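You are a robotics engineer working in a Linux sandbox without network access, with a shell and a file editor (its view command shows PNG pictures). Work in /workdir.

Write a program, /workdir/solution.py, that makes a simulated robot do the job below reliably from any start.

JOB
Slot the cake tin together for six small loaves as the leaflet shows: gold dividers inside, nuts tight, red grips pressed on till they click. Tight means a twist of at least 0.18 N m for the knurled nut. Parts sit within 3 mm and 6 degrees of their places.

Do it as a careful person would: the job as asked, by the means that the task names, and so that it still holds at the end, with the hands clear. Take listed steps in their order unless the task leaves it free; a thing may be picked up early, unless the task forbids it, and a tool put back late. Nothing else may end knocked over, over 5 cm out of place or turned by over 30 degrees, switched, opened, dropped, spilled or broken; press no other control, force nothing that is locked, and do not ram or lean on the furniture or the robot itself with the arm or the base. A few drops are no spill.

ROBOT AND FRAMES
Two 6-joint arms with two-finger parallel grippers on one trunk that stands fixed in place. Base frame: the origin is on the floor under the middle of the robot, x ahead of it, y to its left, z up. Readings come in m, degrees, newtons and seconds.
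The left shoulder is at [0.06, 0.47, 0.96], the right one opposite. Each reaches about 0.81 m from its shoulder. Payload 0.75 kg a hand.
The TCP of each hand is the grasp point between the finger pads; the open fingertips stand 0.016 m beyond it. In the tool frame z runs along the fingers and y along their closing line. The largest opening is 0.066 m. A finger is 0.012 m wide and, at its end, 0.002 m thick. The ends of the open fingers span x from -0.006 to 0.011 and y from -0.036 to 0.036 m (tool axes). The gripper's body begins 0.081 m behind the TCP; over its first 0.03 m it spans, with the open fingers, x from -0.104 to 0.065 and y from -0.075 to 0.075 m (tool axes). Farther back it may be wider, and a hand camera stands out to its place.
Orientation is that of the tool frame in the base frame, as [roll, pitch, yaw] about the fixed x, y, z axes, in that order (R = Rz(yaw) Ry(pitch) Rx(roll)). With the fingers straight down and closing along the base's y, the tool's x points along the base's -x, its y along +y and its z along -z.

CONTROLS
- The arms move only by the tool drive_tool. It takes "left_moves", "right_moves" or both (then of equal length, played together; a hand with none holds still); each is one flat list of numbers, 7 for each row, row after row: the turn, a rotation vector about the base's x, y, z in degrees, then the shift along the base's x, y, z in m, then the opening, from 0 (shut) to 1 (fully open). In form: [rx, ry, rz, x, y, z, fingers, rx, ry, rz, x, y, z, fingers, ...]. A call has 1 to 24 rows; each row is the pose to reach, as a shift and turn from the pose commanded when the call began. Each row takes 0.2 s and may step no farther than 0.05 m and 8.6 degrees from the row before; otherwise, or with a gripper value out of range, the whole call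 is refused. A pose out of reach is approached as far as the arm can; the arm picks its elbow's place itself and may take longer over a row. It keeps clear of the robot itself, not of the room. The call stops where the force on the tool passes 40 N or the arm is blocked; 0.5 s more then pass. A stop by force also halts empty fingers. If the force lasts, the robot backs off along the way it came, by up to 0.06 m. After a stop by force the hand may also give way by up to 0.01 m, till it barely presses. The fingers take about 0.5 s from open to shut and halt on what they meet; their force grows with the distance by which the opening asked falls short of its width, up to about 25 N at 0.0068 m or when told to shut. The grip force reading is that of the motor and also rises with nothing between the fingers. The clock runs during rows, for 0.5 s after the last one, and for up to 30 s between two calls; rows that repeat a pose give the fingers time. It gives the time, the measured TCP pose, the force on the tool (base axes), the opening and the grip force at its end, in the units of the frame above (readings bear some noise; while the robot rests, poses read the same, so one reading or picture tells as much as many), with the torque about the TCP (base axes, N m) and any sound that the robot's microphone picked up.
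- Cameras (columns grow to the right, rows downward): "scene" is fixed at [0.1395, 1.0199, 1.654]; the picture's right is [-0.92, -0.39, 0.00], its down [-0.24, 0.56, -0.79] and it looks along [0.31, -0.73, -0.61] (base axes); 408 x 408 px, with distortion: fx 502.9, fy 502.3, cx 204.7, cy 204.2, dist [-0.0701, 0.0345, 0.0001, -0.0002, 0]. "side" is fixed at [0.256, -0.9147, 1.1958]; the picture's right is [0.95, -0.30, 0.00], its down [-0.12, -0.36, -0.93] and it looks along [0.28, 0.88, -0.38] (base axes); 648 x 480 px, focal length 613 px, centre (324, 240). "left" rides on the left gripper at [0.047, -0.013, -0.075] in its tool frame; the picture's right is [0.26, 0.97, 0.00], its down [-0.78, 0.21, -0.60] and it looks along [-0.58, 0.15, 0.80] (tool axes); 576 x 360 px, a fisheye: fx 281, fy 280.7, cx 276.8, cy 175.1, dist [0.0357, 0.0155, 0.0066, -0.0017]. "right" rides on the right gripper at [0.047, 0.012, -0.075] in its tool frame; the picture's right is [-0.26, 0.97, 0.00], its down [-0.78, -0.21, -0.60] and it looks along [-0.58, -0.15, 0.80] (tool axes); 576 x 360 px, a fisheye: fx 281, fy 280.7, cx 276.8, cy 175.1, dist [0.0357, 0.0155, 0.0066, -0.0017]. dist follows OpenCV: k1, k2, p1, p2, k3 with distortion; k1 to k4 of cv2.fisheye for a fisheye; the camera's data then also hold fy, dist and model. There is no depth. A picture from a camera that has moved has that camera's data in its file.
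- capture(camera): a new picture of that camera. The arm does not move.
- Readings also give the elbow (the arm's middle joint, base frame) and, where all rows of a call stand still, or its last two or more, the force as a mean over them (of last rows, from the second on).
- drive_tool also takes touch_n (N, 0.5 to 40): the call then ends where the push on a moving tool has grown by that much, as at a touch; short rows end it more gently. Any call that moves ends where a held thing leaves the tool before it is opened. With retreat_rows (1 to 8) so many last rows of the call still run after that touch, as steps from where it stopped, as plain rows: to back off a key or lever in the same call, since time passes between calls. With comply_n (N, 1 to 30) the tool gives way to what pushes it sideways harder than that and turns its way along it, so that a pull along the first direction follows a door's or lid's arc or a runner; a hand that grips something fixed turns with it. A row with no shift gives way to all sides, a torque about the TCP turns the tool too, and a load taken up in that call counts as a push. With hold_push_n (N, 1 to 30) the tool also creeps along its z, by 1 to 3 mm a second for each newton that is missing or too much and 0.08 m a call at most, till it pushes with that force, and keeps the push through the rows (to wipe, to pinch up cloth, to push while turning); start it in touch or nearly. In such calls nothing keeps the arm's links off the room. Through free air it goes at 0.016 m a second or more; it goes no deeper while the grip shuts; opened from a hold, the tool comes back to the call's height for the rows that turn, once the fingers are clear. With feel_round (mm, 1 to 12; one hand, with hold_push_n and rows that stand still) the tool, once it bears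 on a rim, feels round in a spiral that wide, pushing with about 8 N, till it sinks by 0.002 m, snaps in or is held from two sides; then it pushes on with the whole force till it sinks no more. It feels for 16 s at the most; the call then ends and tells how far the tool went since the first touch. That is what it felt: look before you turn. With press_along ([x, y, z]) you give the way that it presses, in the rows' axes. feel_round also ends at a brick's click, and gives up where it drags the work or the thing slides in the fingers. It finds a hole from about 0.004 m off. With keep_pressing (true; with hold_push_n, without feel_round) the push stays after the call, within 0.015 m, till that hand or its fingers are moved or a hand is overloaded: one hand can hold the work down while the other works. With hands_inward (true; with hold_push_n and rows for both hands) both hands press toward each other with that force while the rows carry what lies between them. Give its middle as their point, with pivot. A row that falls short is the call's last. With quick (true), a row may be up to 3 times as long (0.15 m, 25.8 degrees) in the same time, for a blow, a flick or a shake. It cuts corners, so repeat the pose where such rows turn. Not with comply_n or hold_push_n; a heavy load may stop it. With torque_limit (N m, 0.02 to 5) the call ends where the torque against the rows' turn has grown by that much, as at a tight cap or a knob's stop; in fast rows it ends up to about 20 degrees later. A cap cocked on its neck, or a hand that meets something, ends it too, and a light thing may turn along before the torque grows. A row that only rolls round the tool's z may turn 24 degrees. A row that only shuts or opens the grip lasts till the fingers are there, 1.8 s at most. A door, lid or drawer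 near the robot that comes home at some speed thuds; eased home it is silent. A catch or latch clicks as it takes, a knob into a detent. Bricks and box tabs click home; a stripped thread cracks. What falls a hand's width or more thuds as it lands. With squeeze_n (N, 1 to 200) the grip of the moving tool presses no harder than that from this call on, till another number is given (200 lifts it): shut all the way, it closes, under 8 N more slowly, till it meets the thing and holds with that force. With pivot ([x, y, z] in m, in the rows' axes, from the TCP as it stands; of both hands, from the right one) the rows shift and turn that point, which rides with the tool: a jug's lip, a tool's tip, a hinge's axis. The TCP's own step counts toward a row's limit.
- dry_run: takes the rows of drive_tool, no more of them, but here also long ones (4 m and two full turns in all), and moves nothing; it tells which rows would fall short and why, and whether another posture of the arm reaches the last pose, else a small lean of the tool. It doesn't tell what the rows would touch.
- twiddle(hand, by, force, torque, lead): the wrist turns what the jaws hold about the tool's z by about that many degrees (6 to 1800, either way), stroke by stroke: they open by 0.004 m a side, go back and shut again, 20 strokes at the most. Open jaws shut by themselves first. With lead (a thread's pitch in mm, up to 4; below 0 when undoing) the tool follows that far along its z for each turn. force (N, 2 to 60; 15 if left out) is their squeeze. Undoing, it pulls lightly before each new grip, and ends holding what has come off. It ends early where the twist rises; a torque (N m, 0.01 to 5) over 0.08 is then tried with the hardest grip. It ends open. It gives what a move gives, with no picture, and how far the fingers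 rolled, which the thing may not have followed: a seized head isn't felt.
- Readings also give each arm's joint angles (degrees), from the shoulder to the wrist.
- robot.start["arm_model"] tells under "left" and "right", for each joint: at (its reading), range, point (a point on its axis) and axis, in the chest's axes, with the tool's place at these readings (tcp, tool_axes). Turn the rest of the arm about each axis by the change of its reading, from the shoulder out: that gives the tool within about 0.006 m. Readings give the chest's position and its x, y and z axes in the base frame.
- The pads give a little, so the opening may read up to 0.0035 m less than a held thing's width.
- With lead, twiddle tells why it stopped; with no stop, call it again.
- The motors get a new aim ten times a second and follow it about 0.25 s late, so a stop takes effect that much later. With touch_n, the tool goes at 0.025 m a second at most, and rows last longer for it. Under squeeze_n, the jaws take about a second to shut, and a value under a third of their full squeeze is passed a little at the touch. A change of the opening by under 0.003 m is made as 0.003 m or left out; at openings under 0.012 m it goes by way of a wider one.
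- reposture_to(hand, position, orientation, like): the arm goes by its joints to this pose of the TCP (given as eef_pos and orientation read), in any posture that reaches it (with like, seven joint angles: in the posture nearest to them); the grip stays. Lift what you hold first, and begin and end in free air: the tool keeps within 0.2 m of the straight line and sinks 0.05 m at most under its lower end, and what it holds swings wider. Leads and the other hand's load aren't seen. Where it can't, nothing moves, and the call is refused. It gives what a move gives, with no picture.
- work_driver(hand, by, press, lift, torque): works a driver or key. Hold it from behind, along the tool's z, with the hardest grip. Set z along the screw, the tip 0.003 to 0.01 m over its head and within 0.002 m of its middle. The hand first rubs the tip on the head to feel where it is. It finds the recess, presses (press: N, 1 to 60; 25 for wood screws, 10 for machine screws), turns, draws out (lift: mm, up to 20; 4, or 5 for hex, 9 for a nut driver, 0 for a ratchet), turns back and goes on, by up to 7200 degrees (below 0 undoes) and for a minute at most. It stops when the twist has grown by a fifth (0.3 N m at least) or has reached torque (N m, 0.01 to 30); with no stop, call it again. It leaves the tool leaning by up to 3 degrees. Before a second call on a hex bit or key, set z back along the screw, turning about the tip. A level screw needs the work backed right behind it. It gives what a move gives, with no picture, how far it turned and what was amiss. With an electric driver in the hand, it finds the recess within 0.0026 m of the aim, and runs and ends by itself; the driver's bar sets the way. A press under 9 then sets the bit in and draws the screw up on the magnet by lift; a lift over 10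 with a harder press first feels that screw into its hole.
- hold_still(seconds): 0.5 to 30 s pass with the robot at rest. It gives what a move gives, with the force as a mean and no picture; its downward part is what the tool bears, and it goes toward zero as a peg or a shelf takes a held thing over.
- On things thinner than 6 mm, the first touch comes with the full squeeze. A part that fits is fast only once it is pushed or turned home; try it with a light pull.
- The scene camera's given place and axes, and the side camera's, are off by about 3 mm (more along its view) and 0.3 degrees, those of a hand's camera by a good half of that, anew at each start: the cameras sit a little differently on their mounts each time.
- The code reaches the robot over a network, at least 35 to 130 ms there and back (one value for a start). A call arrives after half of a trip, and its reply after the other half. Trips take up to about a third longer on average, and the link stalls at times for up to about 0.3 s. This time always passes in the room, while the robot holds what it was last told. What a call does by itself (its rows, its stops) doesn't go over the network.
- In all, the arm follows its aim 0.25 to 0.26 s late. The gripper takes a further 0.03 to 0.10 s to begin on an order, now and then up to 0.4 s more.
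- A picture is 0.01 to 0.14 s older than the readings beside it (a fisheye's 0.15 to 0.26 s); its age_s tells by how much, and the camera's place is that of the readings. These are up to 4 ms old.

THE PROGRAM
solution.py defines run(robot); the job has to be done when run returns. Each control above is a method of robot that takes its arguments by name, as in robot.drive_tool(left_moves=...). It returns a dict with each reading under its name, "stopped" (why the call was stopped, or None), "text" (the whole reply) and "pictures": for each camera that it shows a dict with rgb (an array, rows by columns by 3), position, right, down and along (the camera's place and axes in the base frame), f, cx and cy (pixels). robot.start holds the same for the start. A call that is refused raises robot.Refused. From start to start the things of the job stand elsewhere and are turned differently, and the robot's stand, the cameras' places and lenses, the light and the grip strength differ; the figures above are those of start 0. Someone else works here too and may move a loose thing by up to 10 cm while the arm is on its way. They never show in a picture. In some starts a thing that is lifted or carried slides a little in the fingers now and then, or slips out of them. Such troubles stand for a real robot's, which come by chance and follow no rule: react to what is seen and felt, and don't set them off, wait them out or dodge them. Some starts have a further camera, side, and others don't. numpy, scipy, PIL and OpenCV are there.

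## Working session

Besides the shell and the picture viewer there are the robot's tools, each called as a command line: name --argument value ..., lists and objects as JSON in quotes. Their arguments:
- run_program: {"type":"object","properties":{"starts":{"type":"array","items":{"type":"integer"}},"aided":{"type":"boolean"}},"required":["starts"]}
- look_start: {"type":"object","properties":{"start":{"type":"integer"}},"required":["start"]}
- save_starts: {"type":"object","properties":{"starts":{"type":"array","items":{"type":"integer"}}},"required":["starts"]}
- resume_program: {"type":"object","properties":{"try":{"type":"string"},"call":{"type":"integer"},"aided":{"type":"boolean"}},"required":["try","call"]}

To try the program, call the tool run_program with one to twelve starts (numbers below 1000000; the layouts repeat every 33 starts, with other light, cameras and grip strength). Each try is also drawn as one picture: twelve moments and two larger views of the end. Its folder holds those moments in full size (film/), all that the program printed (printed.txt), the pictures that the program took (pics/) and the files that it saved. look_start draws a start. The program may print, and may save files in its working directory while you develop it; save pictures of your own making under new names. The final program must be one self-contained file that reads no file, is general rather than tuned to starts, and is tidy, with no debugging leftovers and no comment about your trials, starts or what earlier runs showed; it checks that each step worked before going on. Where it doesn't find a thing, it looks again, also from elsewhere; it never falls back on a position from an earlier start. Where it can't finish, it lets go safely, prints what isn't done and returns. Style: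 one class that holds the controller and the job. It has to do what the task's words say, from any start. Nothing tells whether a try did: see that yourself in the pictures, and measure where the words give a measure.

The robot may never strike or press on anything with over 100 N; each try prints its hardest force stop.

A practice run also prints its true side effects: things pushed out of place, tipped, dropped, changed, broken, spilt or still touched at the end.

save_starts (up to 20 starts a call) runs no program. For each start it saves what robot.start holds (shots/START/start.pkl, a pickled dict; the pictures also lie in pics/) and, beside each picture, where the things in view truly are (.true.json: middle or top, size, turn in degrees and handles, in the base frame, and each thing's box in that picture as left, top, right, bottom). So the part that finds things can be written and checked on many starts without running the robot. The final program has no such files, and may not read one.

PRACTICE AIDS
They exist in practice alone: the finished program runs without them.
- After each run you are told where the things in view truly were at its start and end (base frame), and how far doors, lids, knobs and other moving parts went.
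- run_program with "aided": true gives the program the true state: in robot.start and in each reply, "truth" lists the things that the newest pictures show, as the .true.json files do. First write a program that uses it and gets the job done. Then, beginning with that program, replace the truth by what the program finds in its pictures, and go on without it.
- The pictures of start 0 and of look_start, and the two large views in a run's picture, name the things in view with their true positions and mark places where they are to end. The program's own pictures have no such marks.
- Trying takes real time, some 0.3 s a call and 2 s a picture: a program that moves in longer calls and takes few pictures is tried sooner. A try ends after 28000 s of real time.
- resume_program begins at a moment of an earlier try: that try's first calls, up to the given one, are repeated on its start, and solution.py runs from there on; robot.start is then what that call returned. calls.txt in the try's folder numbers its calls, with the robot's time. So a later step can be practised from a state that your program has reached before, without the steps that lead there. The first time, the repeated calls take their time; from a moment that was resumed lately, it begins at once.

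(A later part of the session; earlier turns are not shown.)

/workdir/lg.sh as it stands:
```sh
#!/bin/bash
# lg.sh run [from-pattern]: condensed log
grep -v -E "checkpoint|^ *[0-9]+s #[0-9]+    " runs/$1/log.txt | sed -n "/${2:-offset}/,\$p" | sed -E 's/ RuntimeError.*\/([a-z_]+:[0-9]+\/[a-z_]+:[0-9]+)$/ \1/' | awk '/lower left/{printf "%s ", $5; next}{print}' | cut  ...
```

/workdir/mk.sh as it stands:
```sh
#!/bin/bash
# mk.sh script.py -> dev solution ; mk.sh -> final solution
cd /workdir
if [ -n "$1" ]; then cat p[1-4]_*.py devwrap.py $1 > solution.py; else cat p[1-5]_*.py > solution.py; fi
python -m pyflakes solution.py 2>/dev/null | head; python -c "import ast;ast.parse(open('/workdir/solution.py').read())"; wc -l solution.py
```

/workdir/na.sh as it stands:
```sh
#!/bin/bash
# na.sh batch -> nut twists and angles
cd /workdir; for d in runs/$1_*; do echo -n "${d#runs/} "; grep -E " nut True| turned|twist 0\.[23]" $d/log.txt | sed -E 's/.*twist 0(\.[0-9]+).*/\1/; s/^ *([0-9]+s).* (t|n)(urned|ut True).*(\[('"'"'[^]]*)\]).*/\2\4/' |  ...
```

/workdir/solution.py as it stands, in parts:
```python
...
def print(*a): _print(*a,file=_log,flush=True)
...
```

run_program --starts '[136,144,138,143,146,147,150,152,155,159]' --aided true

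```text
start 136: the program ran to its end; ended at 1497 s after 1052 calls; force stops 0; side effects: none; picture: runs/084_start136/film.png
truly, at the start (base frame, m): tin floor plate middle [0.375, 0.033, 0.782], turned 91.0 degrees; side wall middle [0.465, 0.33, 0.783], turned -90.0 degrees; side wall middle [0.575, 0.33, 0.783], turned -90.0 degrees; middle divider middle [0.52, 0.33, 0.783], turned -90.0 degrees; end wall middle [0.458, -0.177, 0.783], turned -1.0 degrees; end wall middle [0.456, -0.297, 0.783], turned -1.0 degrees; cross divider middle [0.457, -0.237, 0.783], turned -1.0 degrees; cross divider middle [0.455, -0.357, 0.783], turned -1.0 degrees; knurled nut middle [0.279, 0.471, 0.752], turned 124.0 degrees; knurled nut middle [0.395, 0.489, 0.747], turned 69.0 degrees; knurled nut middle [0.325, 0.297, 0.755], turned -90.0 degrees; knurled nut middle [0.325, 0.231, 0.755], turned -90.0 degrees; tin grip middle [0.422, 0.394, 0.756], turned -117.0 degrees; tin grip middle [0.388, 0.263, 0.756], turned -105.0 degrees; small wall stand middle [0.445, 0.33, 0.754], turned -90.0 degrees; large wall stand middle [0.456, -0.267, 0.754], turned -91.0 degrees
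truly, at the end (base frame, m): tin floor plate middle [0.39, 0.057, 0.782], turned -10.0 degrees; side wall middle [0.406, 0.146, 0.779], turned 170.0 degrees; side wall middle [0.375, -0.031, 0.779], turned 170.0 degrees; middle divider middle [0.39, 0.057, 0.779], turned 170.0 degrees; end wall middle [0.302, 0.073, 0.779], turned -100.0 degrees; end wall middle [0.479, 0.042, 0.779], turned -100.0 degrees; cross divider middle [0.361, 0.062, 0.779], turned -100.0 degrees; cross divider middle [0.42, 0.053, 0.779], turned -100.0 degrees; knurled nut middle [0.276, -0.022, 0.821], turned 144.0 degrees; knurled nut middle [0.311, 0.172, 0.821], turned 68.0 degrees; knurled nut middle [0.505, 0.137, 0.821], turned 149.0 degrees; knurled nut middle [0.47, -0.057, 0.821], turned -159.0 degrees; tin grip middle [0.375, -0.031, 0.812], turned -10.0 degrees; tin grip middle [0.406, 0.146, 0.812], turned -10.0 degrees; small wall stand middle [0.445, 0.331, 0.754], turned -90.0 degrees; large wall stand middle [0.455, -0.296, 0.754], turned -90.0 degrees
END wall 1.0 0.2 0.5 0.7 0.6 1.4 0.9 | nut 0.4 1.1 1.4 0.9 | grip 1.2 1.0 | tilt 0 | s 3 | l 29 ['348:the wall has slipped out of the fi']

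start 144: the program ran to its end; ended at 1712 s after 1132 calls; force stops 0; side effects: none; picture: runs/084_start144/film.png
truly, at the start (base frame, m): tin floor plate middle [0.523, -0.067, 0.782], turned 177.0 degrees; side wall middle [0.515, 0.23, 0.783], turned -90.0 degrees; side wall middle [0.625, 0.23, 0.783], turned -90.0 degrees; middle divider middle [0.57, 0.23, 0.783], turned -90.0 degrees; end wall middle [0.496, -0.276, 0.783], turned -3.0 degrees; end wall middle [0.489, -0.396, 0.783], turned -3.0 degrees; cross divider middle [0.492, -0.336, 0.783], turned -3.0 degrees; cross divider middle [0.486, -0.456, 0.783], turned -3.0 degrees; knurled nut middle [0.329, 0.308, 0.753], turned -64.0 degrees; knurled nut middle [0.396, 0.382, 0.747], turned 129.0 degrees; knurled nut middle [0.351, 0.191, 0.755], turned 167.0 degrees; knurled nut middle [0.411, 0.154, 0.755], turned -5.0 degrees; tin grip middle [0.535, 0.387, 0.751], turned 177.0 degrees; tin grip middle [0.464, 0.159, 0.756], turned 16.0 degrees; small wall stand middle [0.495, 0.23, 0.754], turned -90.0 degrees; large wall stand middle [0.491, -0.366, 0.754], turned -93.0 degrees
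truly, at the end (base frame, m): tin floor plate middle [0.396, -0.07, 0.782], turned -73.0 degrees; side wall middle [0.483, -0.045, 0.779], turned 106.0 degrees; side wall middle [0.309, -0.095, 0.779], turned 106.0 degrees; middle divider middle [0.396, -0.07, 0.779], turned 107.0 degrees; end wall middle [0.371, 0.016, 0.779], turned -163.0 degrees; end wall middle [0.422, -0.156, 0.779], turned -164.0 degrees; cross divider middle [0.388, -0.041, 0.779], turned -163.0 degrees; cross divider middle [0.405, -0.099, 0.779], turned -164.0 degrees; knurled nut middle [0.274, -0.004, 0.821], turned -10.0 degrees; knurled nut middle [0.463, 0.052, 0.821], turned -170.0 degrees; knurled nut middle [0.33, -0.193, 0.821], turned -15.0 degrees; knurled nut middle [0.519, -0.137, 0.821], turned -140.0 degrees; tin grip middle [0.483, -0.045, 0.812], turned -73.0 degrees; tin grip middle [0.309, -0.096, 0.812], turned -75.0 degrees; large wall stand middle [0.488, -0.404, 0.754], turned -92.0 degrees; small wall stand middle [0.495, 0.23, 0.754], turned -90.0 degrees
END wall 1.0 0.2 1.0 0.5 0.6 0.6 0.7 | nut 1.3 0.8 0.4 1.1 | grip 1.3 1.2 | tilt 0 | s 4 | l 36

start 138: the program ran to its end; ended at 1612 s after 1115 calls; force stops 0; side effects: none; picture: runs/084_start138/film.png
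truly, at the start (base frame, m): tin floor plate middle [0.565, 0.023, 0.782], turned -89.0 degrees; side wall middle [0.565, 0.33, 0.783], turned -90.0 degrees; side wall middle [0.675, 0.33, 0.783], turned -90.0 degrees; middle divider middle [0.62, 0.33, 0.783], turned -90.0 degrees; end wall middle [0.557, -0.174, 0.783], turned -3.0 degrees; end wall middle [0.55, -0.294, 0.783], turned -3.0 degrees; cross divider middle [0.554, -0.234, 0.783], turned -3.0 degrees; cross divider middle [0.547, -0.354, 0.783], turned -3.0 degrees; knurled nut middle [0.379, 0.448, 0.753], turned -20.0 degrees; knurled nut middle [0.387, 0.535, 0.747], turned -171.0 degrees; knurled nut middle [0.533, 0.305, 0.755], turned -73.0 degrees; knurled nut middle [0.449, 0.228, 0.755], turned -81.0 degrees; tin grip middle [0.485, 0.447, 0.756], turned 119.0 degrees; tin grip middle [0.502, 0.256, 0.756], turned 36.0 degrees; small wall stand middle [0.545, 0.33, 0.754], turned -90.0 degrees; large wall stand middle [0.552, -0.264, 0.754], turned -93.0 degrees
truly, at the end (base frame, m): tin floor plate middle [0.449, 0.061, 0.782], turned 89.0 degrees; side wall middle [0.538, 0.058, 0.779], turned 89.0 degrees; side wall middle [0.358, 0.063, 0.779], turned 89.0 degrees; middle divider middle [0.448, 0.061, 0.779], turned 89.0 degrees; end wall middle [0.45, 0.15, 0.779], turned 178.0 degrees; end wall middle [0.446, -0.03, 0.779], turned 178.0 degrees; cross divider middle [0.449, 0.09, 0.779], turned 179.0 degrees; cross divider middle [0.447, 0.031, 0.779], turned 179.0 degrees; knurled nut middle [0.348, -0.035, 0.821], turned -168.0 degrees; knurled nut middle [0.352, 0.162, 0.821], turned -120.0 degrees; knurled nut middle [0.549, 0.157, 0.821], turned -115.0 degrees; knurled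 nut middle [0.545, -0.04, 0.821], turned -82.0 degrees; tin grip middle [0.358, 0.063, 0.812], turned -92.0 degrees; tin grip middle [0.537, 0.058, 0.812], turned 89.0 degrees; small wall stand middle [0.508, 0.334, 0.754], turned -90.0 degrees; large wall stand middle [0.55, -0.297, 0.754], turned -92.0 degrees
END wall 1.0 1.0 1.5 1.3 1.2 1.4 1.5 | nut 0.9 1.4 0.3 0.9 | grip 1.5 2.3 | tilt 2 | s 39 | l 32 ["1018:the tin hasn't stayed still"]

start 143: the program ran to its end; ended at 1583 s after 1094 calls; force stops 0; side effects: none; picture: runs/084_start143/film.png
truly, at the start (base frame, m): tin floor plate middle [0.523, 0.042, 0.782], turned -97.0 degrees; side wall middle [0.515, 0.33, 0.783], turned -90.0 degrees; side wall middle [0.625, 0.33, 0.783], turned -90.0 degrees; middle divider middle [0.57, 0.33, 0.783], turned -90.0 degrees; end wall middle [0.486, -0.18, 0.783], turned 1.0 degrees; end wall middle [0.489, -0.3, 0.783], turned 1.0 degrees; cross divider middle [0.488, -0.24, 0.783], turned 1.0 degrees; cross divider middle [0.491, -0.36, 0.783], turned 1.0 degrees; knurled nut middle [0.387, 0.463, 0.755], turned -117.0 degrees; knurled nut middle [0.39, 0.33, 0.755], turned 25.0 degrees; knurled nut middle [0.326, 0.288, 0.752], turned 22.0 degrees; knurled nut middle [0.329, 0.201, 0.753], turned -115.0 degrees; tin grip middle [0.314, 0.414, 0.752], turned -173.0 degrees; tin grip middle [0.464, 0.286, 0.756], turned -133.0 degrees; small wall stand middle [0.495, 0.33, 0.754], turned -90.0 degrees; large wall stand middle [0.488, -0.27, 0.754], turned -89.0 degrees
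truly, at the end (base frame, m): tin floor plate middle [0.406, 0.066, 0.782], turned -174.0 degrees; side wall middle [0.396, 0.155, 0.779], turned -174.0 degrees; side wall middle [0.414, -0.024, 0.779], turned -174.0 degrees; middle divider middle [0.405, 0.065, 0.779], turned -174.0 degrees; end wall middle [0.316, 0.055, 0.779], turned -84.0 degrees; end wall middle [0.494, 0.075, 0.779], turned -84.0 degrees; cross divider middle [0.376, 0.062, 0.779], turned -84.0 degrees; cross divider middle [0.435, 0.068, 0.779], turned -84.0 degrees; knurled nut middle [0.514, -0.022, 0.821], turned 164.0 degrees; knurled nut middle [0.297, 0.153, 0.821], turned 47.0 degrees; knurled nut middle [0.318, -0.043, 0.821], turned 38.0 degrees; knurled nut middle [0.493, 0.174, 0.821], turned -44.0 degrees; tin grip middle [0.414, -0.024, 0.812], turned 6.0 degrees; tin grip middle [0.396, 0.155, 0.812], turned 6.0 degrees; small wall stand middle [0.496, 0.334, 0.754], turned -90.0 degrees; large wall stand middle [0.489, -0.294, 0.754], turned -88.0 degrees
END wall 1.5 1.4 0.8 1.7 0.9 1.4 1.6 | nut 1.4 1.2 0.4 0.8 | grip 1.4 1.1 | tilt 0 | s 7 | l 21

start 146: the program ran to its end; ended at 1475 s after 1016 calls; force stops 0; side effects: none; picture: runs/084_start146/film.png
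truly, at the start (base frame, m): tin floor plate middle [0.455, -0.037, 0.782], turned -86.0 degrees; side wall middle [0.465, 0.28, 0.783], turned -90.0 degrees; side wall middle [0.575, 0.28, 0.783], turned -90.0 degrees; middle divider middle [0.52, 0.28, 0.783], turned -90.0 degrees; end wall middle [0.447, -0.232, 0.783], turned 1.0 degrees; end wall middle [0.45, -0.352, 0.783], turned 1.0 degrees; cross divider middle [0.448, -0.292, 0.783], turned 1.0 degrees; cross divider middle [0.451, -0.412, 0.783], turned 1.0 degrees; knurled nut middle [0.412, 0.393, 0.755], turned 3.0 degrees; knurled nut middle [0.467, 0.465, 0.747], turned 143.0 degrees; knurled nut middle [0.301, 0.215, 0.755], turned 176.0 degrees; knurled nut middle [0.28, 0.155, 0.754], turned 50.0 degrees; tin grip middle [0.347, 0.492, 0.748], turned 87.0 degrees; tin grip middle [0.393, 0.225, 0.759], turned -90.0 degrees; small wall stand middle [0.445, 0.28, 0.754], turned -90.0 degrees; large wall stand middle [0.449, -0.322, 0.754], turned -89.0 degrees
truly, at the end (base frame, m): tin floor plate middle [0.393, -0.016, 0.782], turned 153.0 degrees; side wall middle [0.432, 0.065, 0.779], turned 154.0 degrees; side wall middle [0.352, -0.096, 0.779], turned 154.0 degrees; middle divider middle [0.392, -0.016, 0.779], turned 154.0 degrees; end wall middle [0.312, 0.024, 0.779], turned -116.0 degrees; end wall middle [0.473, -0.055, 0.779], turned -117.0 degrees; cross divider middle [0.366, -0.002, 0.779], turned -117.0 degrees; cross divider middle [0.419, -0.029, 0.779], turned -116.0 degrees; knurled nut middle [0.525, 0.028, 0.821], turned -141.0 degrees; knurled nut middle [0.437, -0.148, 0.821], turned 25.0 degrees; knurled nut middle [0.349, 0.116, 0.821], turned -178.0 degrees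; knurled nut middle [0.261, -0.06, 0.821], turned 77.0 degrees; tin grip middle [0.432, 0.065, 0.812], turned 153.0 degrees; tin grip middle [0.352, -0.096, 0.812], turned -27.0 degrees; large wall stand middle [0.449, -0.348, 0.754], turned -87.0 degrees; small wall stand middle [0.443, 0.281, 0.754], turned -90.0 degrees
END wall 1.1 1.0 1.2 0.5 0.7 1.0 1.3 | nut 0.9 0.9 0.9 0.9 | grip 1.1 1.2 | tilt 0 | s 4 | l 26

start 147: the program ran to its end; ended at 1722 s after 1171 calls; force stops 0; side effects: none; picture: runs/084_start147/film.png
truly, at the start (base frame, m): tin floor plate middle [0.548, -0.017, 0.782], turned -83.0 degrees; side wall middle [0.568, 0.271, 0.783], turned -90.0 degrees; side wall middle [0.678, 0.27, 0.783], turned -90.0 degrees; middle divider middle [0.623, 0.27, 0.783], turned -90.0 degrees; end wall middle [0.549, -0.221, 0.783], turned 2.0 degrees; end wall middle [0.553, -0.341, 0.783], turned 2.0 degrees; cross divider middle [0.551, -0.281, 0.783], turned 2.0 degrees; cross divider middle [0.555, -0.401, 0.783], turned 2.0 degrees; knurled nut middle [0.469, 0.434, 0.747], turned -166.0 degrees; knurled nut middle [0.516, 0.44, 0.747], turned 86.0 degrees; knurled nut middle [0.413, 0.217, 0.755], turned 87.0 degrees; knurled nut middle [0.428, 0.172, 0.755], turned -90.0 degrees; tin grip middle [0.514, 0.279, 0.756], turned -79.0 degrees; tin grip middle [0.496, 0.216, 0.759], turned -90.0 degrees; small wall stand middle [0.548, 0.271, 0.754], turned -90.0 degrees; large wall stand middle [0.552, -0.311, 0.754], turned -88.0 degrees
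truly, at the end (base frame, m): tin floor plate middle [0.403, -0.01, 0.782], turned 97.0 degrees; side wall middle [0.492, 0.002, 0.779], turned 97.0 degrees; side wall middle [0.313, -0.02, 0.779], turned 97.0 degrees; middle divider middle [0.402, -0.009, 0.779], turned 97.0 degrees; end wall middle [0.391, 0.08, 0.779], turned -173.0 degrees; end wall middle [0.413, -0.099, 0.779], turned -173.0 degrees; cross divider middle [0.398, 0.021, 0.779], turned -173.0 degrees; cross divider middle [0.406, -0.039, 0.779], turned -173.0 degrees; knurled nut middle [0.293, 0.076, 0.821], turned -108.0 degrees; knurled nut middle [0.488, 0.1, 0.821], turned 68.0 degrees; knurled nut middle [0.513, -0.095, 0.821], turned -9.0 degrees; knurled nut middle [0.317, -0.12, 0.821], turned 122.0 degrees; tin grip middle [0.492, 0.002, 0.812], turned -82.0 degrees; tin grip middle [0.313, -0.02, 0.812], turned -83.0 degrees; large wall stand middle [0.553, -0.349, 0.754], turned -87.0 degrees; small wall stand middle [0.514, 0.274, 0.754], turned -90.0 degrees
END wall 1.3 1.4 1.0 1.2 1.8 1.1 1.1 | nut 1.2 1.2 0.5 0.5 | grip 1.3 1.1 | tilt 0 | s 36 | l 37 ['129:the wall has slipped out of the fi', '996:the nut has slipped out of the fin']

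start 150: the program ran to its end; ended at 1540 s after 1021 calls; force stops 0; side effects: none; picture: runs/084_start150/film.png
truly, at the start (base frame, m): tin floor plate middle [0.435, -0.059, 0.782], turned -90.0 degrees; side wall middle [0.462, 0.226, 0.783], turned -94.0 degrees; side wall middle [0.572, 0.219, 0.783], turned -94.0 degrees; middle divider middle [0.517, 0.223, 0.783], turned -94.0 degrees; end wall middle [0.451, -0.269, 0.783], turned -1.0 degrees; end wall middle [0.449, -0.389, 0.783], turned -1.0 degrees; cross divider middle [0.45, -0.329, 0.783], turned -1.0 degrees; cross divider middle [0.448, -0.449, 0.783], turned -1.0 degrees; knurled nut middle [0.287, 0.252, 0.755], turned 75.0 degrees; knurled nut middle [0.284, 0.336, 0.754], turned 178.0 degrees; knurled nut middle [0.32, 0.191, 0.755], turned -138.0 degrees; knurled nut middle [0.328, 0.103, 0.755], turned -141.0 degrees; tin grip middle [0.422, 0.274, 0.756], turned 97.0 degrees; tin grip middle [0.385, 0.197, 0.756], turned -64.0 degrees; small wall stand middle [0.442, 0.228, 0.754], turned -94.0 degrees; large wall stand middle [0.449, -0.359, 0.754], turned -91.0 degrees
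truly, at the end (base frame, m): tin floor plate middle [0.376, -0.072, 0.782], turned 113.0 degrees; side wall middle [0.459, -0.037, 0.779], turned 113.0 degrees; side wall middle [0.293, -0.106, 0.779], turned 113.0 degrees; middle divider middle [0.376, -0.072, 0.779], turned 113.0 degrees; end wall middle [0.342, 0.012, 0.779], turned -157.0 degrees; end wall middle [0.411, -0.154, 0.779], turned -157.0 degrees; cross divider middle [0.365, -0.044, 0.779], turned -157.0 degrees; cross divider middle [0.388, -0.099, 0.779], turned -158.0 degrees; knurled nut middle [0.324, -0.201, 0.821], turned -15.0 degrees; knurled nut middle [0.429, 0.057, 0.821], turned -139.0 degrees; knurled nut middle [0.505, -0.125, 0.821], turned 122.0 degrees; knurled nut middle [0.247, -0.019, 0.821], turned -23.0 degrees; tin grip middle [0.293, -0.106, 0.812], turned -67.0 degrees; tin grip middle [0.459, -0.037, 0.812], turned -67.0 degrees; large wall stand middle [0.45, -0.396, 0.754], turned -90.0 degrees; small wall stand middle [0.442, 0.227, 0.754], turned -94.0 degrees
END wall 0.7 0.2 0.4 1.2 0.7 0.8 1.1 | nut 0.6 0.6 0.6 1.3 | grip 1.0 0.9 | tilt 0 | s 3 | l 37

start 152: the program ran to its end; ended at 1804 s after 1295 calls; force stops 0; side effects: none; picture: runs/084_start152/film.png
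truly, at the start (base frame, m): tin floor plate middle [0.55, -0.018, 0.782], turned -91.0 degrees; side wall middle [0.567, 0.274, 0.783], turned -88.0 degrees; side wall middle [0.677, 0.277, 0.783], turned -88.0 degrees; middle divider middle [0.622, 0.275, 0.783], turned -88.0 degrees; end wall middle [0.543, -0.23, 0.783], turned -3.0 degrees; end wall middle [0.537, -0.35, 0.783], turned -3.0 degrees; cross divider middle [0.54, -0.29, 0.783], turned -3.0 degrees; cross divider middle [0.535, -0.41, 0.783], turned -3.0 degrees; knurled nut middle [0.459, 0.333, 0.755], turned -3.0 degrees; knurled nut middle [0.379, 0.321, 0.753], turned 113.0 degrees; knurled nut middle [0.428, 0.237, 0.755], turned -88.0 degrees; knurled nut middle [0.423, 0.189, 0.755], turned 8.0 degrees; tin grip middle [0.426, 0.459, 0.748], turned -41.0 degrees; tin grip middle [0.482, 0.222, 0.756], turned 105.0 degrees; small wall stand middle [0.547, 0.273, 0.754], turned -88.0 degrees; large wall stand middle [0.539, -0.32, 0.754], turned -93.0 degrees
truly, at the end (base frame, m): tin floor plate middle [0.426, 0.0, 0.782], turned 100.0 degrees; side wall middle [0.515, 0.016, 0.779], turned 100.0 degrees; side wall middle [0.337, -0.014, 0.779], turned 100.0 degrees; middle divider middle [0.426, 0.001, 0.779], turned 100.0 degrees; end wall middle [0.411, 0.089, 0.779], turned -171.0 degrees; end wall middle [0.441, -0.088, 0.779], turned -171.0 degrees; cross divider middle [0.421, 0.03, 0.779], turned -171.0 degrees; cross divider middle [0.431, -0.029, 0.779], turned -171.0 degrees; knurled nut middle [0.345, -0.113, 0.821], turned -138.0 degrees; knurled nut middle [0.54, -0.08, 0.821], turned -43.0 degrees; knurled nut middle [0.507, 0.114, 0.821], turned -119.0 degrees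; knurled nut middle [0.312, 0.081, 0.821], turned 76.0 degrees; tin grip middle [0.515, 0.016, 0.812], turned -80.0 degrees; tin grip middle [0.337, -0.014, 0.812], turned -81.0 degrees; large wall stand middle [0.54, -0.357, 0.754], turned -92.0 degrees; small wall stand middle [0.515, 0.291, 0.754], turned -90.0 degrees
END wall 1.0 1.0 1.1 0.3 0.5 0.6 0.8 | nut 1.3 0.4 0.4 1.1 | grip 1.2 1.3 | tilt 0 | s 39 | l 35 ['835:the nut has slipped out of the fin']

start 155: the program ran to its end; ended at 1678 s after 1102 calls; force stops 0; side effects: none; picture: runs/084_start155/film.png
truly, at the start (base frame, m): tin floor plate middle [0.517, -0.058, 0.782], turned -90.0 degrees; side wall middle [0.52, 0.229, 0.783], turned -92.0 degrees; side wall middle [0.63, 0.226, 0.783], turned -92.0 degrees; middle divider middle [0.575, 0.228, 0.783], turned -92.0 degrees; end wall middle [0.509, -0.267, 0.783], turned 1.0 degrees; end wall middle [0.511, -0.387, 0.783], turned 1.0 degrees; cross divider middle [0.51, -0.327, 0.783], turned 1.0 degrees; cross divider middle [0.512, -0.447, 0.783], turned 1.0 degrees; knurled nut middle [0.337, 0.309, 0.754], turned -99.0 degrees; knurled nut middle [0.342, 0.249, 0.755], turned 24.0 degrees; knurled nut middle [0.476, 0.168, 0.755], turned 178.0 degrees; knurled nut middle [0.366, 0.094, 0.754], turned -10.0 degrees; tin grip middle [0.469, 0.365, 0.756], turned 43.0 degrees; tin grip middle [0.424, 0.158, 0.756], turned 121.0 degrees; small wall stand middle [0.5, 0.23, 0.754], turned -92.0 degrees; large wall stand middle [0.51, -0.357, 0.754], turned -89.0 degrees
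truly, at the end (base frame, m): tin floor plate middle [0.39, -0.073, 0.782], turned 114.0 degrees; side wall middle [0.472, -0.036, 0.779], turned 114.0 degrees; side wall middle [0.308, -0.109, 0.779], turned 114.0 degrees; middle divider middle [0.39, -0.073, 0.779], turned 114.0 degrees; end wall middle [0.353, 0.01, 0.779], turned -156.0 degrees; end wall middle [0.426, -0.155, 0.779], turned -156.0 degrees; cross divider middle [0.377, -0.045, 0.779], turned -156.0 degrees; cross divider middle [0.402, -0.101, 0.779], turned -156.0 degrees; knurled nut middle [0.341, -0.203, 0.821], turned 92.0 degrees; knurled nut middle [0.52, -0.123, 0.821], turned -42.0 degrees; knurled nut middle [0.44, 0.057, 0.821], turned 149.0 degrees; knurled nut middle [0.26, -0.023, 0.821], turned 117.0 degrees; tin grip middle [0.472, -0.036, 0.812], turned -67.0 degrees; tin grip middle [0.308, -0.109, 0.812], turned -66.0 degrees; large wall stand middle [0.51, -0.392, 0.754], turned -88.0 degrees; small wall stand middle [0.483, 0.232, 0.754], turned -91.0 degrees
END wall 0.8 0.2 0.3 0.9 1.0 0.7 0.8 | nut 0.9 0.9 0.9 1.3 | grip 1.1 0.9 | tilt 0 | s 18 | l 34

start 159: the program ran to its end; ended at 1736 s after 1210 calls; force stops 0; side effects: none; picture: runs/084_start159/film.png
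truly, at the start (base frame, m): tin floor plate middle [0.576, -0.065, 0.782], turned -90.0 degrees; side wall middle [0.565, 0.23, 0.783], turned -90.0 degrees; side wall middle [0.675, 0.23, 0.783], turned -90.0 degrees; middle divider middle [0.62, 0.23, 0.783], turned -90.0 degrees; end wall middle [0.549, -0.273, 0.783], turned 2.0 degrees; end wall middle [0.553, -0.393, 0.783], turned 2.0 degrees; cross divider middle [0.551, -0.333, 0.783], turned 2.0 degrees; cross divider middle [0.555, -0.453, 0.783], turned 2.0 degrees; knurled nut middle [0.477, 0.425, 0.747], turned 73.0 degrees; knurled nut middle [0.37, 0.309, 0.747], turned 158.0 degrees; knurled nut middle [0.387, 0.166, 0.755], turned -114.0 degrees; knurled nut middle [0.418, 0.1, 0.755], turned -56.0 degrees; tin grip middle [0.371, 0.256, 0.753], turned 9.0 degrees; tin grip middle [0.46, 0.204, 0.756], turned -50.0 degrees; small wall stand middle [0.545, 0.23, 0.754], turned -90.0 degrees
truly, at the end (base frame, m): tin floor plate middle [0.405, -0.069, 0.782], turned 114.0 degrees; side wall middle [0.487, -0.033, 0.779], turned 114.0 degrees; side wall middle [0.323, -0.107, 0.779], turned 114.0 degrees; middle divider middle [0.405, -0.07, 0.779], turned 114.0 degrees; end wall middle [0.368, 0.012, 0.779], turned -156.0 degrees; end wall middle [0.443, -0.152, 0.779], turned -156.0 degrees; cross divider middle [0.393, -0.042, 0.779], turned -156.0 degrees; cross divider middle [0.418, -0.097, 0.779], turned -156.0 degrees; knurled nut middle [0.455, 0.061, 0.821], turned 42.0 degrees; knurled nut middle [0.355, -0.199, 0.821], turned 17.0 degrees; knurled nut middle [0.535, -0.119, 0.821], turned -170.0 degrees; knurled nut middle [0.275, -0.019, 0.821], turned 26.0 degrees; tin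 grip middle [0.323, -0.107, 0.812], turned 115.0 degrees; tin grip middle [0.487, -0.033, 0.812], turned -66.0 degrees; large wall stand middle [0.553, -0.394, 0.754], turned -88.0 degrees; small wall stand middle [0.509, 0.234, 0.754], turned -90.0 degrees
END wall 1.4 1.0 0.7 1.3 0.5 1.0 1.6 | nut 0.8 0.8 0.8 0.8 | grip 1.5 1.0 | tilt 0 | s 39 | l 30 ['624:the nut has slipped out of the fin', '859:the nut has slipped out of the fin']
```

```bash
cd /workdir; ./na.sh 084; echo; ./lg.sh 084_start138 "nut True" 200 | head -60
```

```text
084_start136 .27 n[160,-,-,-] .26 n[161,-,-,210] t[159,-,-,210] .29 n[159,79,-,211] .26 n[158,78,154,211] 
084_start138 .27 n[-,-,-,104] t[-,-,-,103] .21 .27 n[-,157,-,104] t[351@824,156,-,104] .26 n[200,156,-,104] t[200,156,-,104] .27 n[189,156,152,104] 
084_start143 .29 n[-,-,-,343] t[-,-,-,343] .30 n[130,-,-,343] .21 .27 n[131,221,-,342] .38 n[130,220,212,338] 
084_start144 .27 n[-,63,-,-] t[-,63,-,-] .21 .24 n[-,63,294,-] t[-,64,295,-] .26 n[-,58,295,264] t[-,58,295,264] .25 n[63,58,293,263] t[63,58,293,263] 
084_start146 .24 n[71,-,-,-] .29 n[71,-,-,242] t[71,-,-,242] .29 n[72,32,-,232] t[72,28,-,232] .32 n[66,29,284,232] 
084_start147 .28 n[-,-,-,33] t[-,-,-,34] .22 .24 n[255,-,-,34] t[255,-,-,34] .29 n[255,331,-,32] t[254,330,-,29] .20 .34 n[253,330,155,29] t[253,330,155,25] 
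084_start150 .38 n[14,-,-,-] .28 n[14,-,-,241] t[10,-,-,243] .20 .37 n[10,-,229,243] t[9,-,224,233] .27 n[9,108,224,232] 
084_start152 .25 n[-,-,-,122] t[-,-,-,122]  852s #653  shows nut True [1.4 0.7 0.7] y-81.9 t0 .32 n[218,-,-,122] t[217,-,-,122] .26 n[217,141,-,122] t[217,141,-,122] .31 n[218,141,341,122] t[217,141,336,122] 
084_start155 .32 n[-,-,-,341] t[-,-,-,340] .29 n[209,-,-,340] t[210,-,-,341] .26 n[210,36,-,339] t[210,35,-,339] .20 .39 n[205,35,12,339] t[204,35,3,338] 
084_start159 .25 n[-,-,-,262] t[-,-,-,262] .21 .34 n[75,-,-,262] t[75,-,-,262] .25 n[75,288,-,262] t[76,288,-,263] .20 .28 n[75,288,272,262] t[76,288,272,263] 

 683s #508 nut True ['-', '-', '-', '104@821'] [5.1 2.3 0. ] y-0.1 t0 grid [0.4 0.7 0.2] max 1.3
 685s #511  offset 0.6 grid [0.4 0.7 0.2] max 1.3
 727s #532 turned [450.2  57.7] -0 off [4.2 2.1] -2.2 [4.4 2.8 0. ] y-0.3 t0 ['-', '-', '-', '103@821']
3.0  777s #577   started True [0.5 0.7] gap 0.2 up -0.3 n827
 912s #664 nut True ['-', '157@821', '-', '104@821'] [4.  3.4 0. ] y0.2 t0 grid [0.5 0.9 0.2] max 1.6
3.2  968s #706   started True [3.7 4.1] gap 0.8 up 0.5 n827
   [stop] 999s row 17 (left hand): the held thing left the tool; the commanded 
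   [stop] 999s ft hand): the held thing left the tool; the commanded pose is no
   look 734 l 0.31 n389 strain 1.8 88 18 8 - - 14 12 12 - 6 - - 23
1019s #737  find_again floor plate True [ 20.2 -17.5] [4.1 2.6 0. ] y0.3 t0
1019s #737 !! screw_down:2549/regrip:2500
Trouble: the tin hasn't stayed still
1039s #744   lag left [ 0.  -1.2  2.2 -0.4 -2.6 -0.1] bias [ 0.  -0.7 -0.8 -0.4  0.7 -0.4] persist/recover/recover/fly/fly
1041s #746 recovered [4.2 2.3 0. ] y0.1 t0
1076s #770 turned [425.2  56.4] 2 off [ 1.4 -4.5] -2.8 [4.6 1.8 0. ] y0.3 t0 ['351@824', '156@821', '-', '104@821']
1158s #823 nut True ['200@821', '156@821', '-', '104@821'] [4.7 2.5 0. ] y0.2 t0 grid [ 0.9 -0.3  0.2] max 1.6
1203s #848 turned [450.2  57.3] -92 off [4.5 3. ] 1.1 [ 4.7  3.3 -0. ] y0.3 t0 ['200@821', '156@821', '-', '104@821']
3.0 1257s #891   started True [1.2 1.6] gap 0.5 up -0.0 n827
1378s #959 nut True ['189@821', '156@821', '152@821', '104@821'] [ 4.8  2.6 -0. ] y0.1 t0 grid [ 1.  -0.3  0.2] max 1.9
1380s #960 move grip [450.3 454.5 756. ] [ 1.3  3.5 -0. ] y-0.5 t90
0.5 1417s #979  moved [(array([480.5, 351.7, 759.5]), '[3.5 2.7 0.5] y0.6 t0')]
1448s #994  held [ 4.3  2.6 -0.7] y0.5 t0 | plate [ 5.1  2.4 -0. ] y0.0 t0 | pad [ 0.2 -0.6 -0.5 -0.1  3.2 -0.6]
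1454s #1002  held [ 4.6  2.6 -0.6] y0.3 t3 | plate [ 5.2  2.4 -0. ] y-0.0 t0 | pad [ 0.4 -0.4 -0.8  0.1  3.7 -0.7]
1.4    [sound] 1470s #1018 snap
1470s #1019  press True steps 6 sank 1.3 lean 3
1473s #1023 grip grid [ 1.  -0.3  0.2] max 1.7
1474s #1024 move grip [469.7 262.8 755.8] [ 3.7  2.8 -0.2] y-1.3 t90
-0.5 1506s #1043  moved [(array([456.8, 291.3, 755.8]), '[ 3.8  3.3 -0.2] y0.5 t90')]
1506s #1043 move grip [456.8 291.3 755.8] [ 3.8  3.3 -0.2] y0.5 t90
-1.3 1542s #1061  moved [(array([456. , 265.8, 759.2]), '[4.  2.8 0.2] y0.7 t0')]
1572s #1077  held [5.1 3.2 0.9] y-0.2 t0 | plate [ 5.  3. -0.] y0.0 t0 | pad [-1.1 -0.1 -0.1  0.1  0.2  0.2]
1577s #1085  held [ 4.7  3.5 -0. ] y0.3 t0 | plate [ 5.1  3.  -0. ] y-0.0 t0 | pad [-0.8 -0.3 -0.7  0.   0.3  0.3]
1.7    [sound] 1590s #1098 snap
1591s #1099  press True steps 6 sank 1.7 lean 33
1594s #1103 grip grid [ 0.6 -1.   0.2] max 1.5
1603s #1107 stand [-38.6   6.9] [3.7 4.3 0. ] y0.1 t0
1608s #1110 stand [ -1.9 -31.5] [5.3 2.1 0. ] y-89.6 t0
END wall 1.0 1.0 1.5 1.3 1.2 1.4 1.5 | nut 0.9 1.4 0.3 0.9 | grip 1.5 2.3 | tilt 2 | s 39 | l 32 ["1018:the tin hasn't stayed still"]
end calls 1115 t 1611.8
```

```bash
cd /workdir && for d in runs/084_*; do echo "== $d"; grep -E "sound|stop\]|!!|shows|recovered|SHORT|POSTURE|find_wall|find_again" $d/log.txt | cut -c1-170; done
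```

```text
== runs/084_start136
   [stop] 348s row 4 (right hand): the held thing left the tool; the commanded 
 348s #265 !! RuntimeError cross_dividers:2800/place_walls:2332/place_wall:2310/lift_wall:2159/rise:1469/go:1462/drive:1405/send:1344
 361s #274  shows wall True [-0.3 -2.3  0.7] y-0.1 t0
 361s #274 recovered [ 1.7 -0.3  0. ] y-0.3 t0
   [sound] 1384s #971 snap
   [sound] 1478s #1035 snap
== runs/084_start138
   [stop] 999s row 17 (left hand): the held thing left the tool; the commanded 
   [stop] 999s ft hand): the held thing left the tool; the commanded pose is no
1019s #737  find_again floor plate True [ 20.2 -17.5] [4.1 2.6 0. ] y0.3 t0
1019s #737 !! RuntimeError nuts:2814/fit_nut_on:2993/fit_nut_on:2574/screw_down:2549/regrip:2500
1041s #746 recovered [4.2 2.3 0. ] y0.1 t0
   [sound] 1470s #1018 snap
   [sound] 1590s #1098 snap
== runs/084_start143
 437s #314  find_wall [-4.7  0.  -3.6  0.   5.2  0. ] [ 1.3  1.7 -1.3] y-0.4 t4
   [stop] 705s row 23 (left hand): the held thing left the tool; the commanded 
   [sound] 1477s #1019 snap
   [sound] 1563s #1077 snap
== runs/084_start144
   [sound] 1514s #1006 snap
   [sound] 1692s #1115 snap
== runs/084_start146
   [sound] 1369s #936 snap
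   [sound] 1456s #999 snap
== runs/084_start147
   [stop] 129s row 4 (left hand): the held thing left the tool; the commanded p
 130s #82 !! RuntimeError side_walls:2786/place_walls:2332/place_wall:2310/lift_wall:2159/rise:1469/go:1462/drive:1405/send:1344
 143s #91  shows wall True [-0.7  1.7 -0.3] y0.3 t0
 143s #91 recovered [-0.5 -0.4 -0. ] y0.3 t0
   [stop] 995s row 3 (left hand): the held thing left the tool; the commanded p
 996s #705 !! RuntimeError nuts:2814/fit_nut_on:2993/fit_nut_on:2562/fetch:1868/take:1810/rise:1469/go:1462/drive:1405/send:1344
1010s #714 recovered [-0.5 -0.1 -0. ] y0.4 t0
   [sound] 1536s #1040 snap
   [sound] 1701s #1154 snap
== runs/084_start150
   [sound] 1427s #942 snap
   [sound] 1521s #1004 snap
== runs/084_start152
   [stop] 835s row 5 (left hand): the held thing left the tool; the commanded p
 836s #643 !! RuntimeError nuts:2814/fit_nut_on:2993/fit_nut_on:2567/set_nut:2444/take_nut_off:2474/roll:2908/roll:2423/send:1344
 852s #653  shows nut True [1.4 0.7 0.7] y-81.9 t0
 852s #653 recovered [ 0.9  0.4 -0. ] y0.1 t0
   [sound] 1649s #1183 snap
   [sound] 1783s #1278 snap
== runs/084_start155
   [sound] 1519s #993 snap
   [sound] 1657s #1085 snap
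== runs/084_start159
   [stop] 624s row 1 (left hand): the held thing left the tool; the commanded p
 625s #468 !! RuntimeError nuts:2814/fit_nut_on:2993/fit_nut_on:2563/steady:2405/pinch_corners:1973/fly:2956/fly:1447/drive:1405/send:1344
 637s #477 recovered [ 1.3 -1.8 -0. ] y-0.7 t0
   [stop] 859s row 4 (left hand): the held thing left the tool; the commanded p
 860s #621 !! RuntimeError nuts:2814/fit_nut_on:2993/fit_nut_on:2566/carry:2953/carry:1457/fly:2956/fly:1447/drive:1405/send:1344
 871s #630 recovered [ 1.  -0.7 -0. ] y0.4 t0
   [sound] 1581s #1102 snap
   [sound] 1715s #1193 snap
```

```bash
cd /workdir && ./mk.sh && python - <<'E'
import ast,re,collections,builtins
s=open('solution.py').read(); t=ast.parse(s)
words=collections.Counter(re.findall(r'[A-Za-z_]\w*',s))
defs=[n.name for n in ast.walk(t) if isinstance(n,(ast.FunctionDef,ast.ClassDef))]
tops=[x.id for n in t.body if isinstance(n,ast.Assign) for g in n.targets for x in ast.walk(g) if isinstance(x,ast.Name)]
imps=[(a.asname or a.name) for n in t.body if isinstance(n,(ast.Import,ast.ImportFrom)) for a in n.names]
used=collections.Counter([n.id for n in ast.walk(t) if isinstance(n,ast.Name) and isinstance(n.ctx,ast.Load)]+[n.attr for n in ast.walk(t) if isinstance(n,ast.Attribute) and isinstance(n.ctx,ast.Load)])
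print('unused',[d for d in defs+tops+imps if not used[d]])
print('dups',[k for k,v in collections.Counter(defs+tops).items() if v>1])
print('classes',[n.name for n in ast.walk(t) if isinstance(n,ast.ClassDef)])
stored={n.id for n in ast.walk(t) if isinstance(n,ast.Name) and not isinstance(n.ctx,ast.Load)}|{a.arg for a in ast.walk(t) if isinstance(a,ast.arg)}|{h.name for h in ast.walk(t) if isinstance(h,ast.ExceptHandler)}
print('undefined',{n.id for n in ast.walk(t) if isinstance(n,ast.Name)}-stored-set(defs)-set(imps)-set(dir(builtins)))
for f in ast.walk(t):
    if isinstance(f,ast.FunctionDef):
        L={n.id for n in ast.walk(f) if isinstance(n,ast.Name) and isinstance(n.ctx,ast.Load)}
        S={n.id for n in ast.walk(f) if isinstance(n,ast.Name) and isinstance(n.ctx,ast.Store)}|{a.arg for a in ast.walk(f.args) if isinstance(a,ast.arg)}
        if S-L-{'_','self'}: print('local unused',f.name,S-L-{'_','self'})
print('attr never read',{n.attr for n in ast.walk(t) if isinstance(n,ast.Attribute) and isinstance(n.ctx,ast.Store)}-{n.attr for n in ast.walk(t) if isinstance(n,ast.Attribute) and isinstance(n.ctx,ast.Load)})
print('longest',max(map(len,s.splitlines())), sum(len(l)>130 for l in s.splitlines()))
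E
grep -nE "print\(|open\(|truth|pickle|trial|start [0-9]|TODO|debug" solution.py; sed -n 1,40p solution.py; grep -n "#" p1_geo.py p2*.py p3*.py | cut -c1-190
```

```text
2848 solution.py
unused ['__init__']
dups ['look']
classes ['TinFitter']
undefined set()
local unused edge_maps {'layer'}
local unused sweep {'total'}
local unused spot_grips {'count'}
local unused present {'attempt'}
attr never read {'quality', 'offset'}
longest 130 0
2772:                print("Trouble:", trouble)
2841:            print("Not done:", ", ".join(step.__name__.replace("_", " ") for step in steps))
"""Slots the cake tin together: walls, dividers, nuts and grips."""
import time
from itertools import product
from types import SimpleNamespace as Record

import cv2
import numpy as np
from scipy.linalg import block_diag
from scipy.ndimage import maximum_filter, maximum_filter1d, uniform_filter1d
from scipy.spatial import ConvexHull
from scipy.spatial.distance import cdist
from scipy.spatial.transform import Rotation

MM = 0.001
DEG = np.pi / 180
X, Y, Z = np.eye(3)


# ---------------------------------------------------------------- geometry

def turn(vector):
    """Rotation matrix of a rotation vector."""
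    return cv2.Rodrigues(np.asarray(vector, float))[0]


def turn_of(matrix):
    """Rotation vector of a rotation matrix or a pose."""
    return Rotation.from_matrix(matrix[:3, :3]).as_rotvec()


def pose(place=(0, 0, 0), axes=np.eye(3)):
    result = np.eye(4)
    result[:3, :3], result[:3, 3] = axes[:3, :3], place
    return result


def flat(x, y, z, yaw=0.0):
    return pose((x, y, z), turn(yaw * Z))


p1_geo.py:19:# ---------------------------------------------------------------- geometry
p2_vis.py:2:# ----------------------------------------------------------------- cameras
p2_vis.py:69:# ------------------------------------------------------- shapes and frames
p2_vis.py:184:# ------------------------------------------------------------ edge fitting
p2_vis.py:201:    # Edges that lie well apart in the picture are measured one by one.
p2_vis.py:218:    # Points that crowd together in the picture tell no more than one of them.
p2_vis.py:272:    # A peak counts for less beside a much stronger one.
p2_w_sweep.py:3:# ------------------------------------------------------ searching the table
p3_parts.py:2:# --------------------------------------------------------------- the parts
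p3_parts.py:13:SWEEP = 0.177  # room that the plate needs to turn
p3_q_loose.py:3:# ---------------------------------------------------------- nuts and grips
p3_q_loose.py:9:SWING_HEIGHT = TABLE + WALL_HIGH + 0.031  # of the TCP, for the open fingers to pass over the walls
p3_r_hand.py:2:# ---------------------------------------------------------------- the hand
p3_r_hand.py:5:# One finger, in tool axes with y counted outwards from its pad: three edges that show, and three convex lumps.
p3_s_arm.py:2:# ---------------------------------------------------------------- the arms
p3_s_arm.py:78:# How far an arm may be off: joint zeros, joints' flex under load, shoulder's place, tool's place, and the rest.
```

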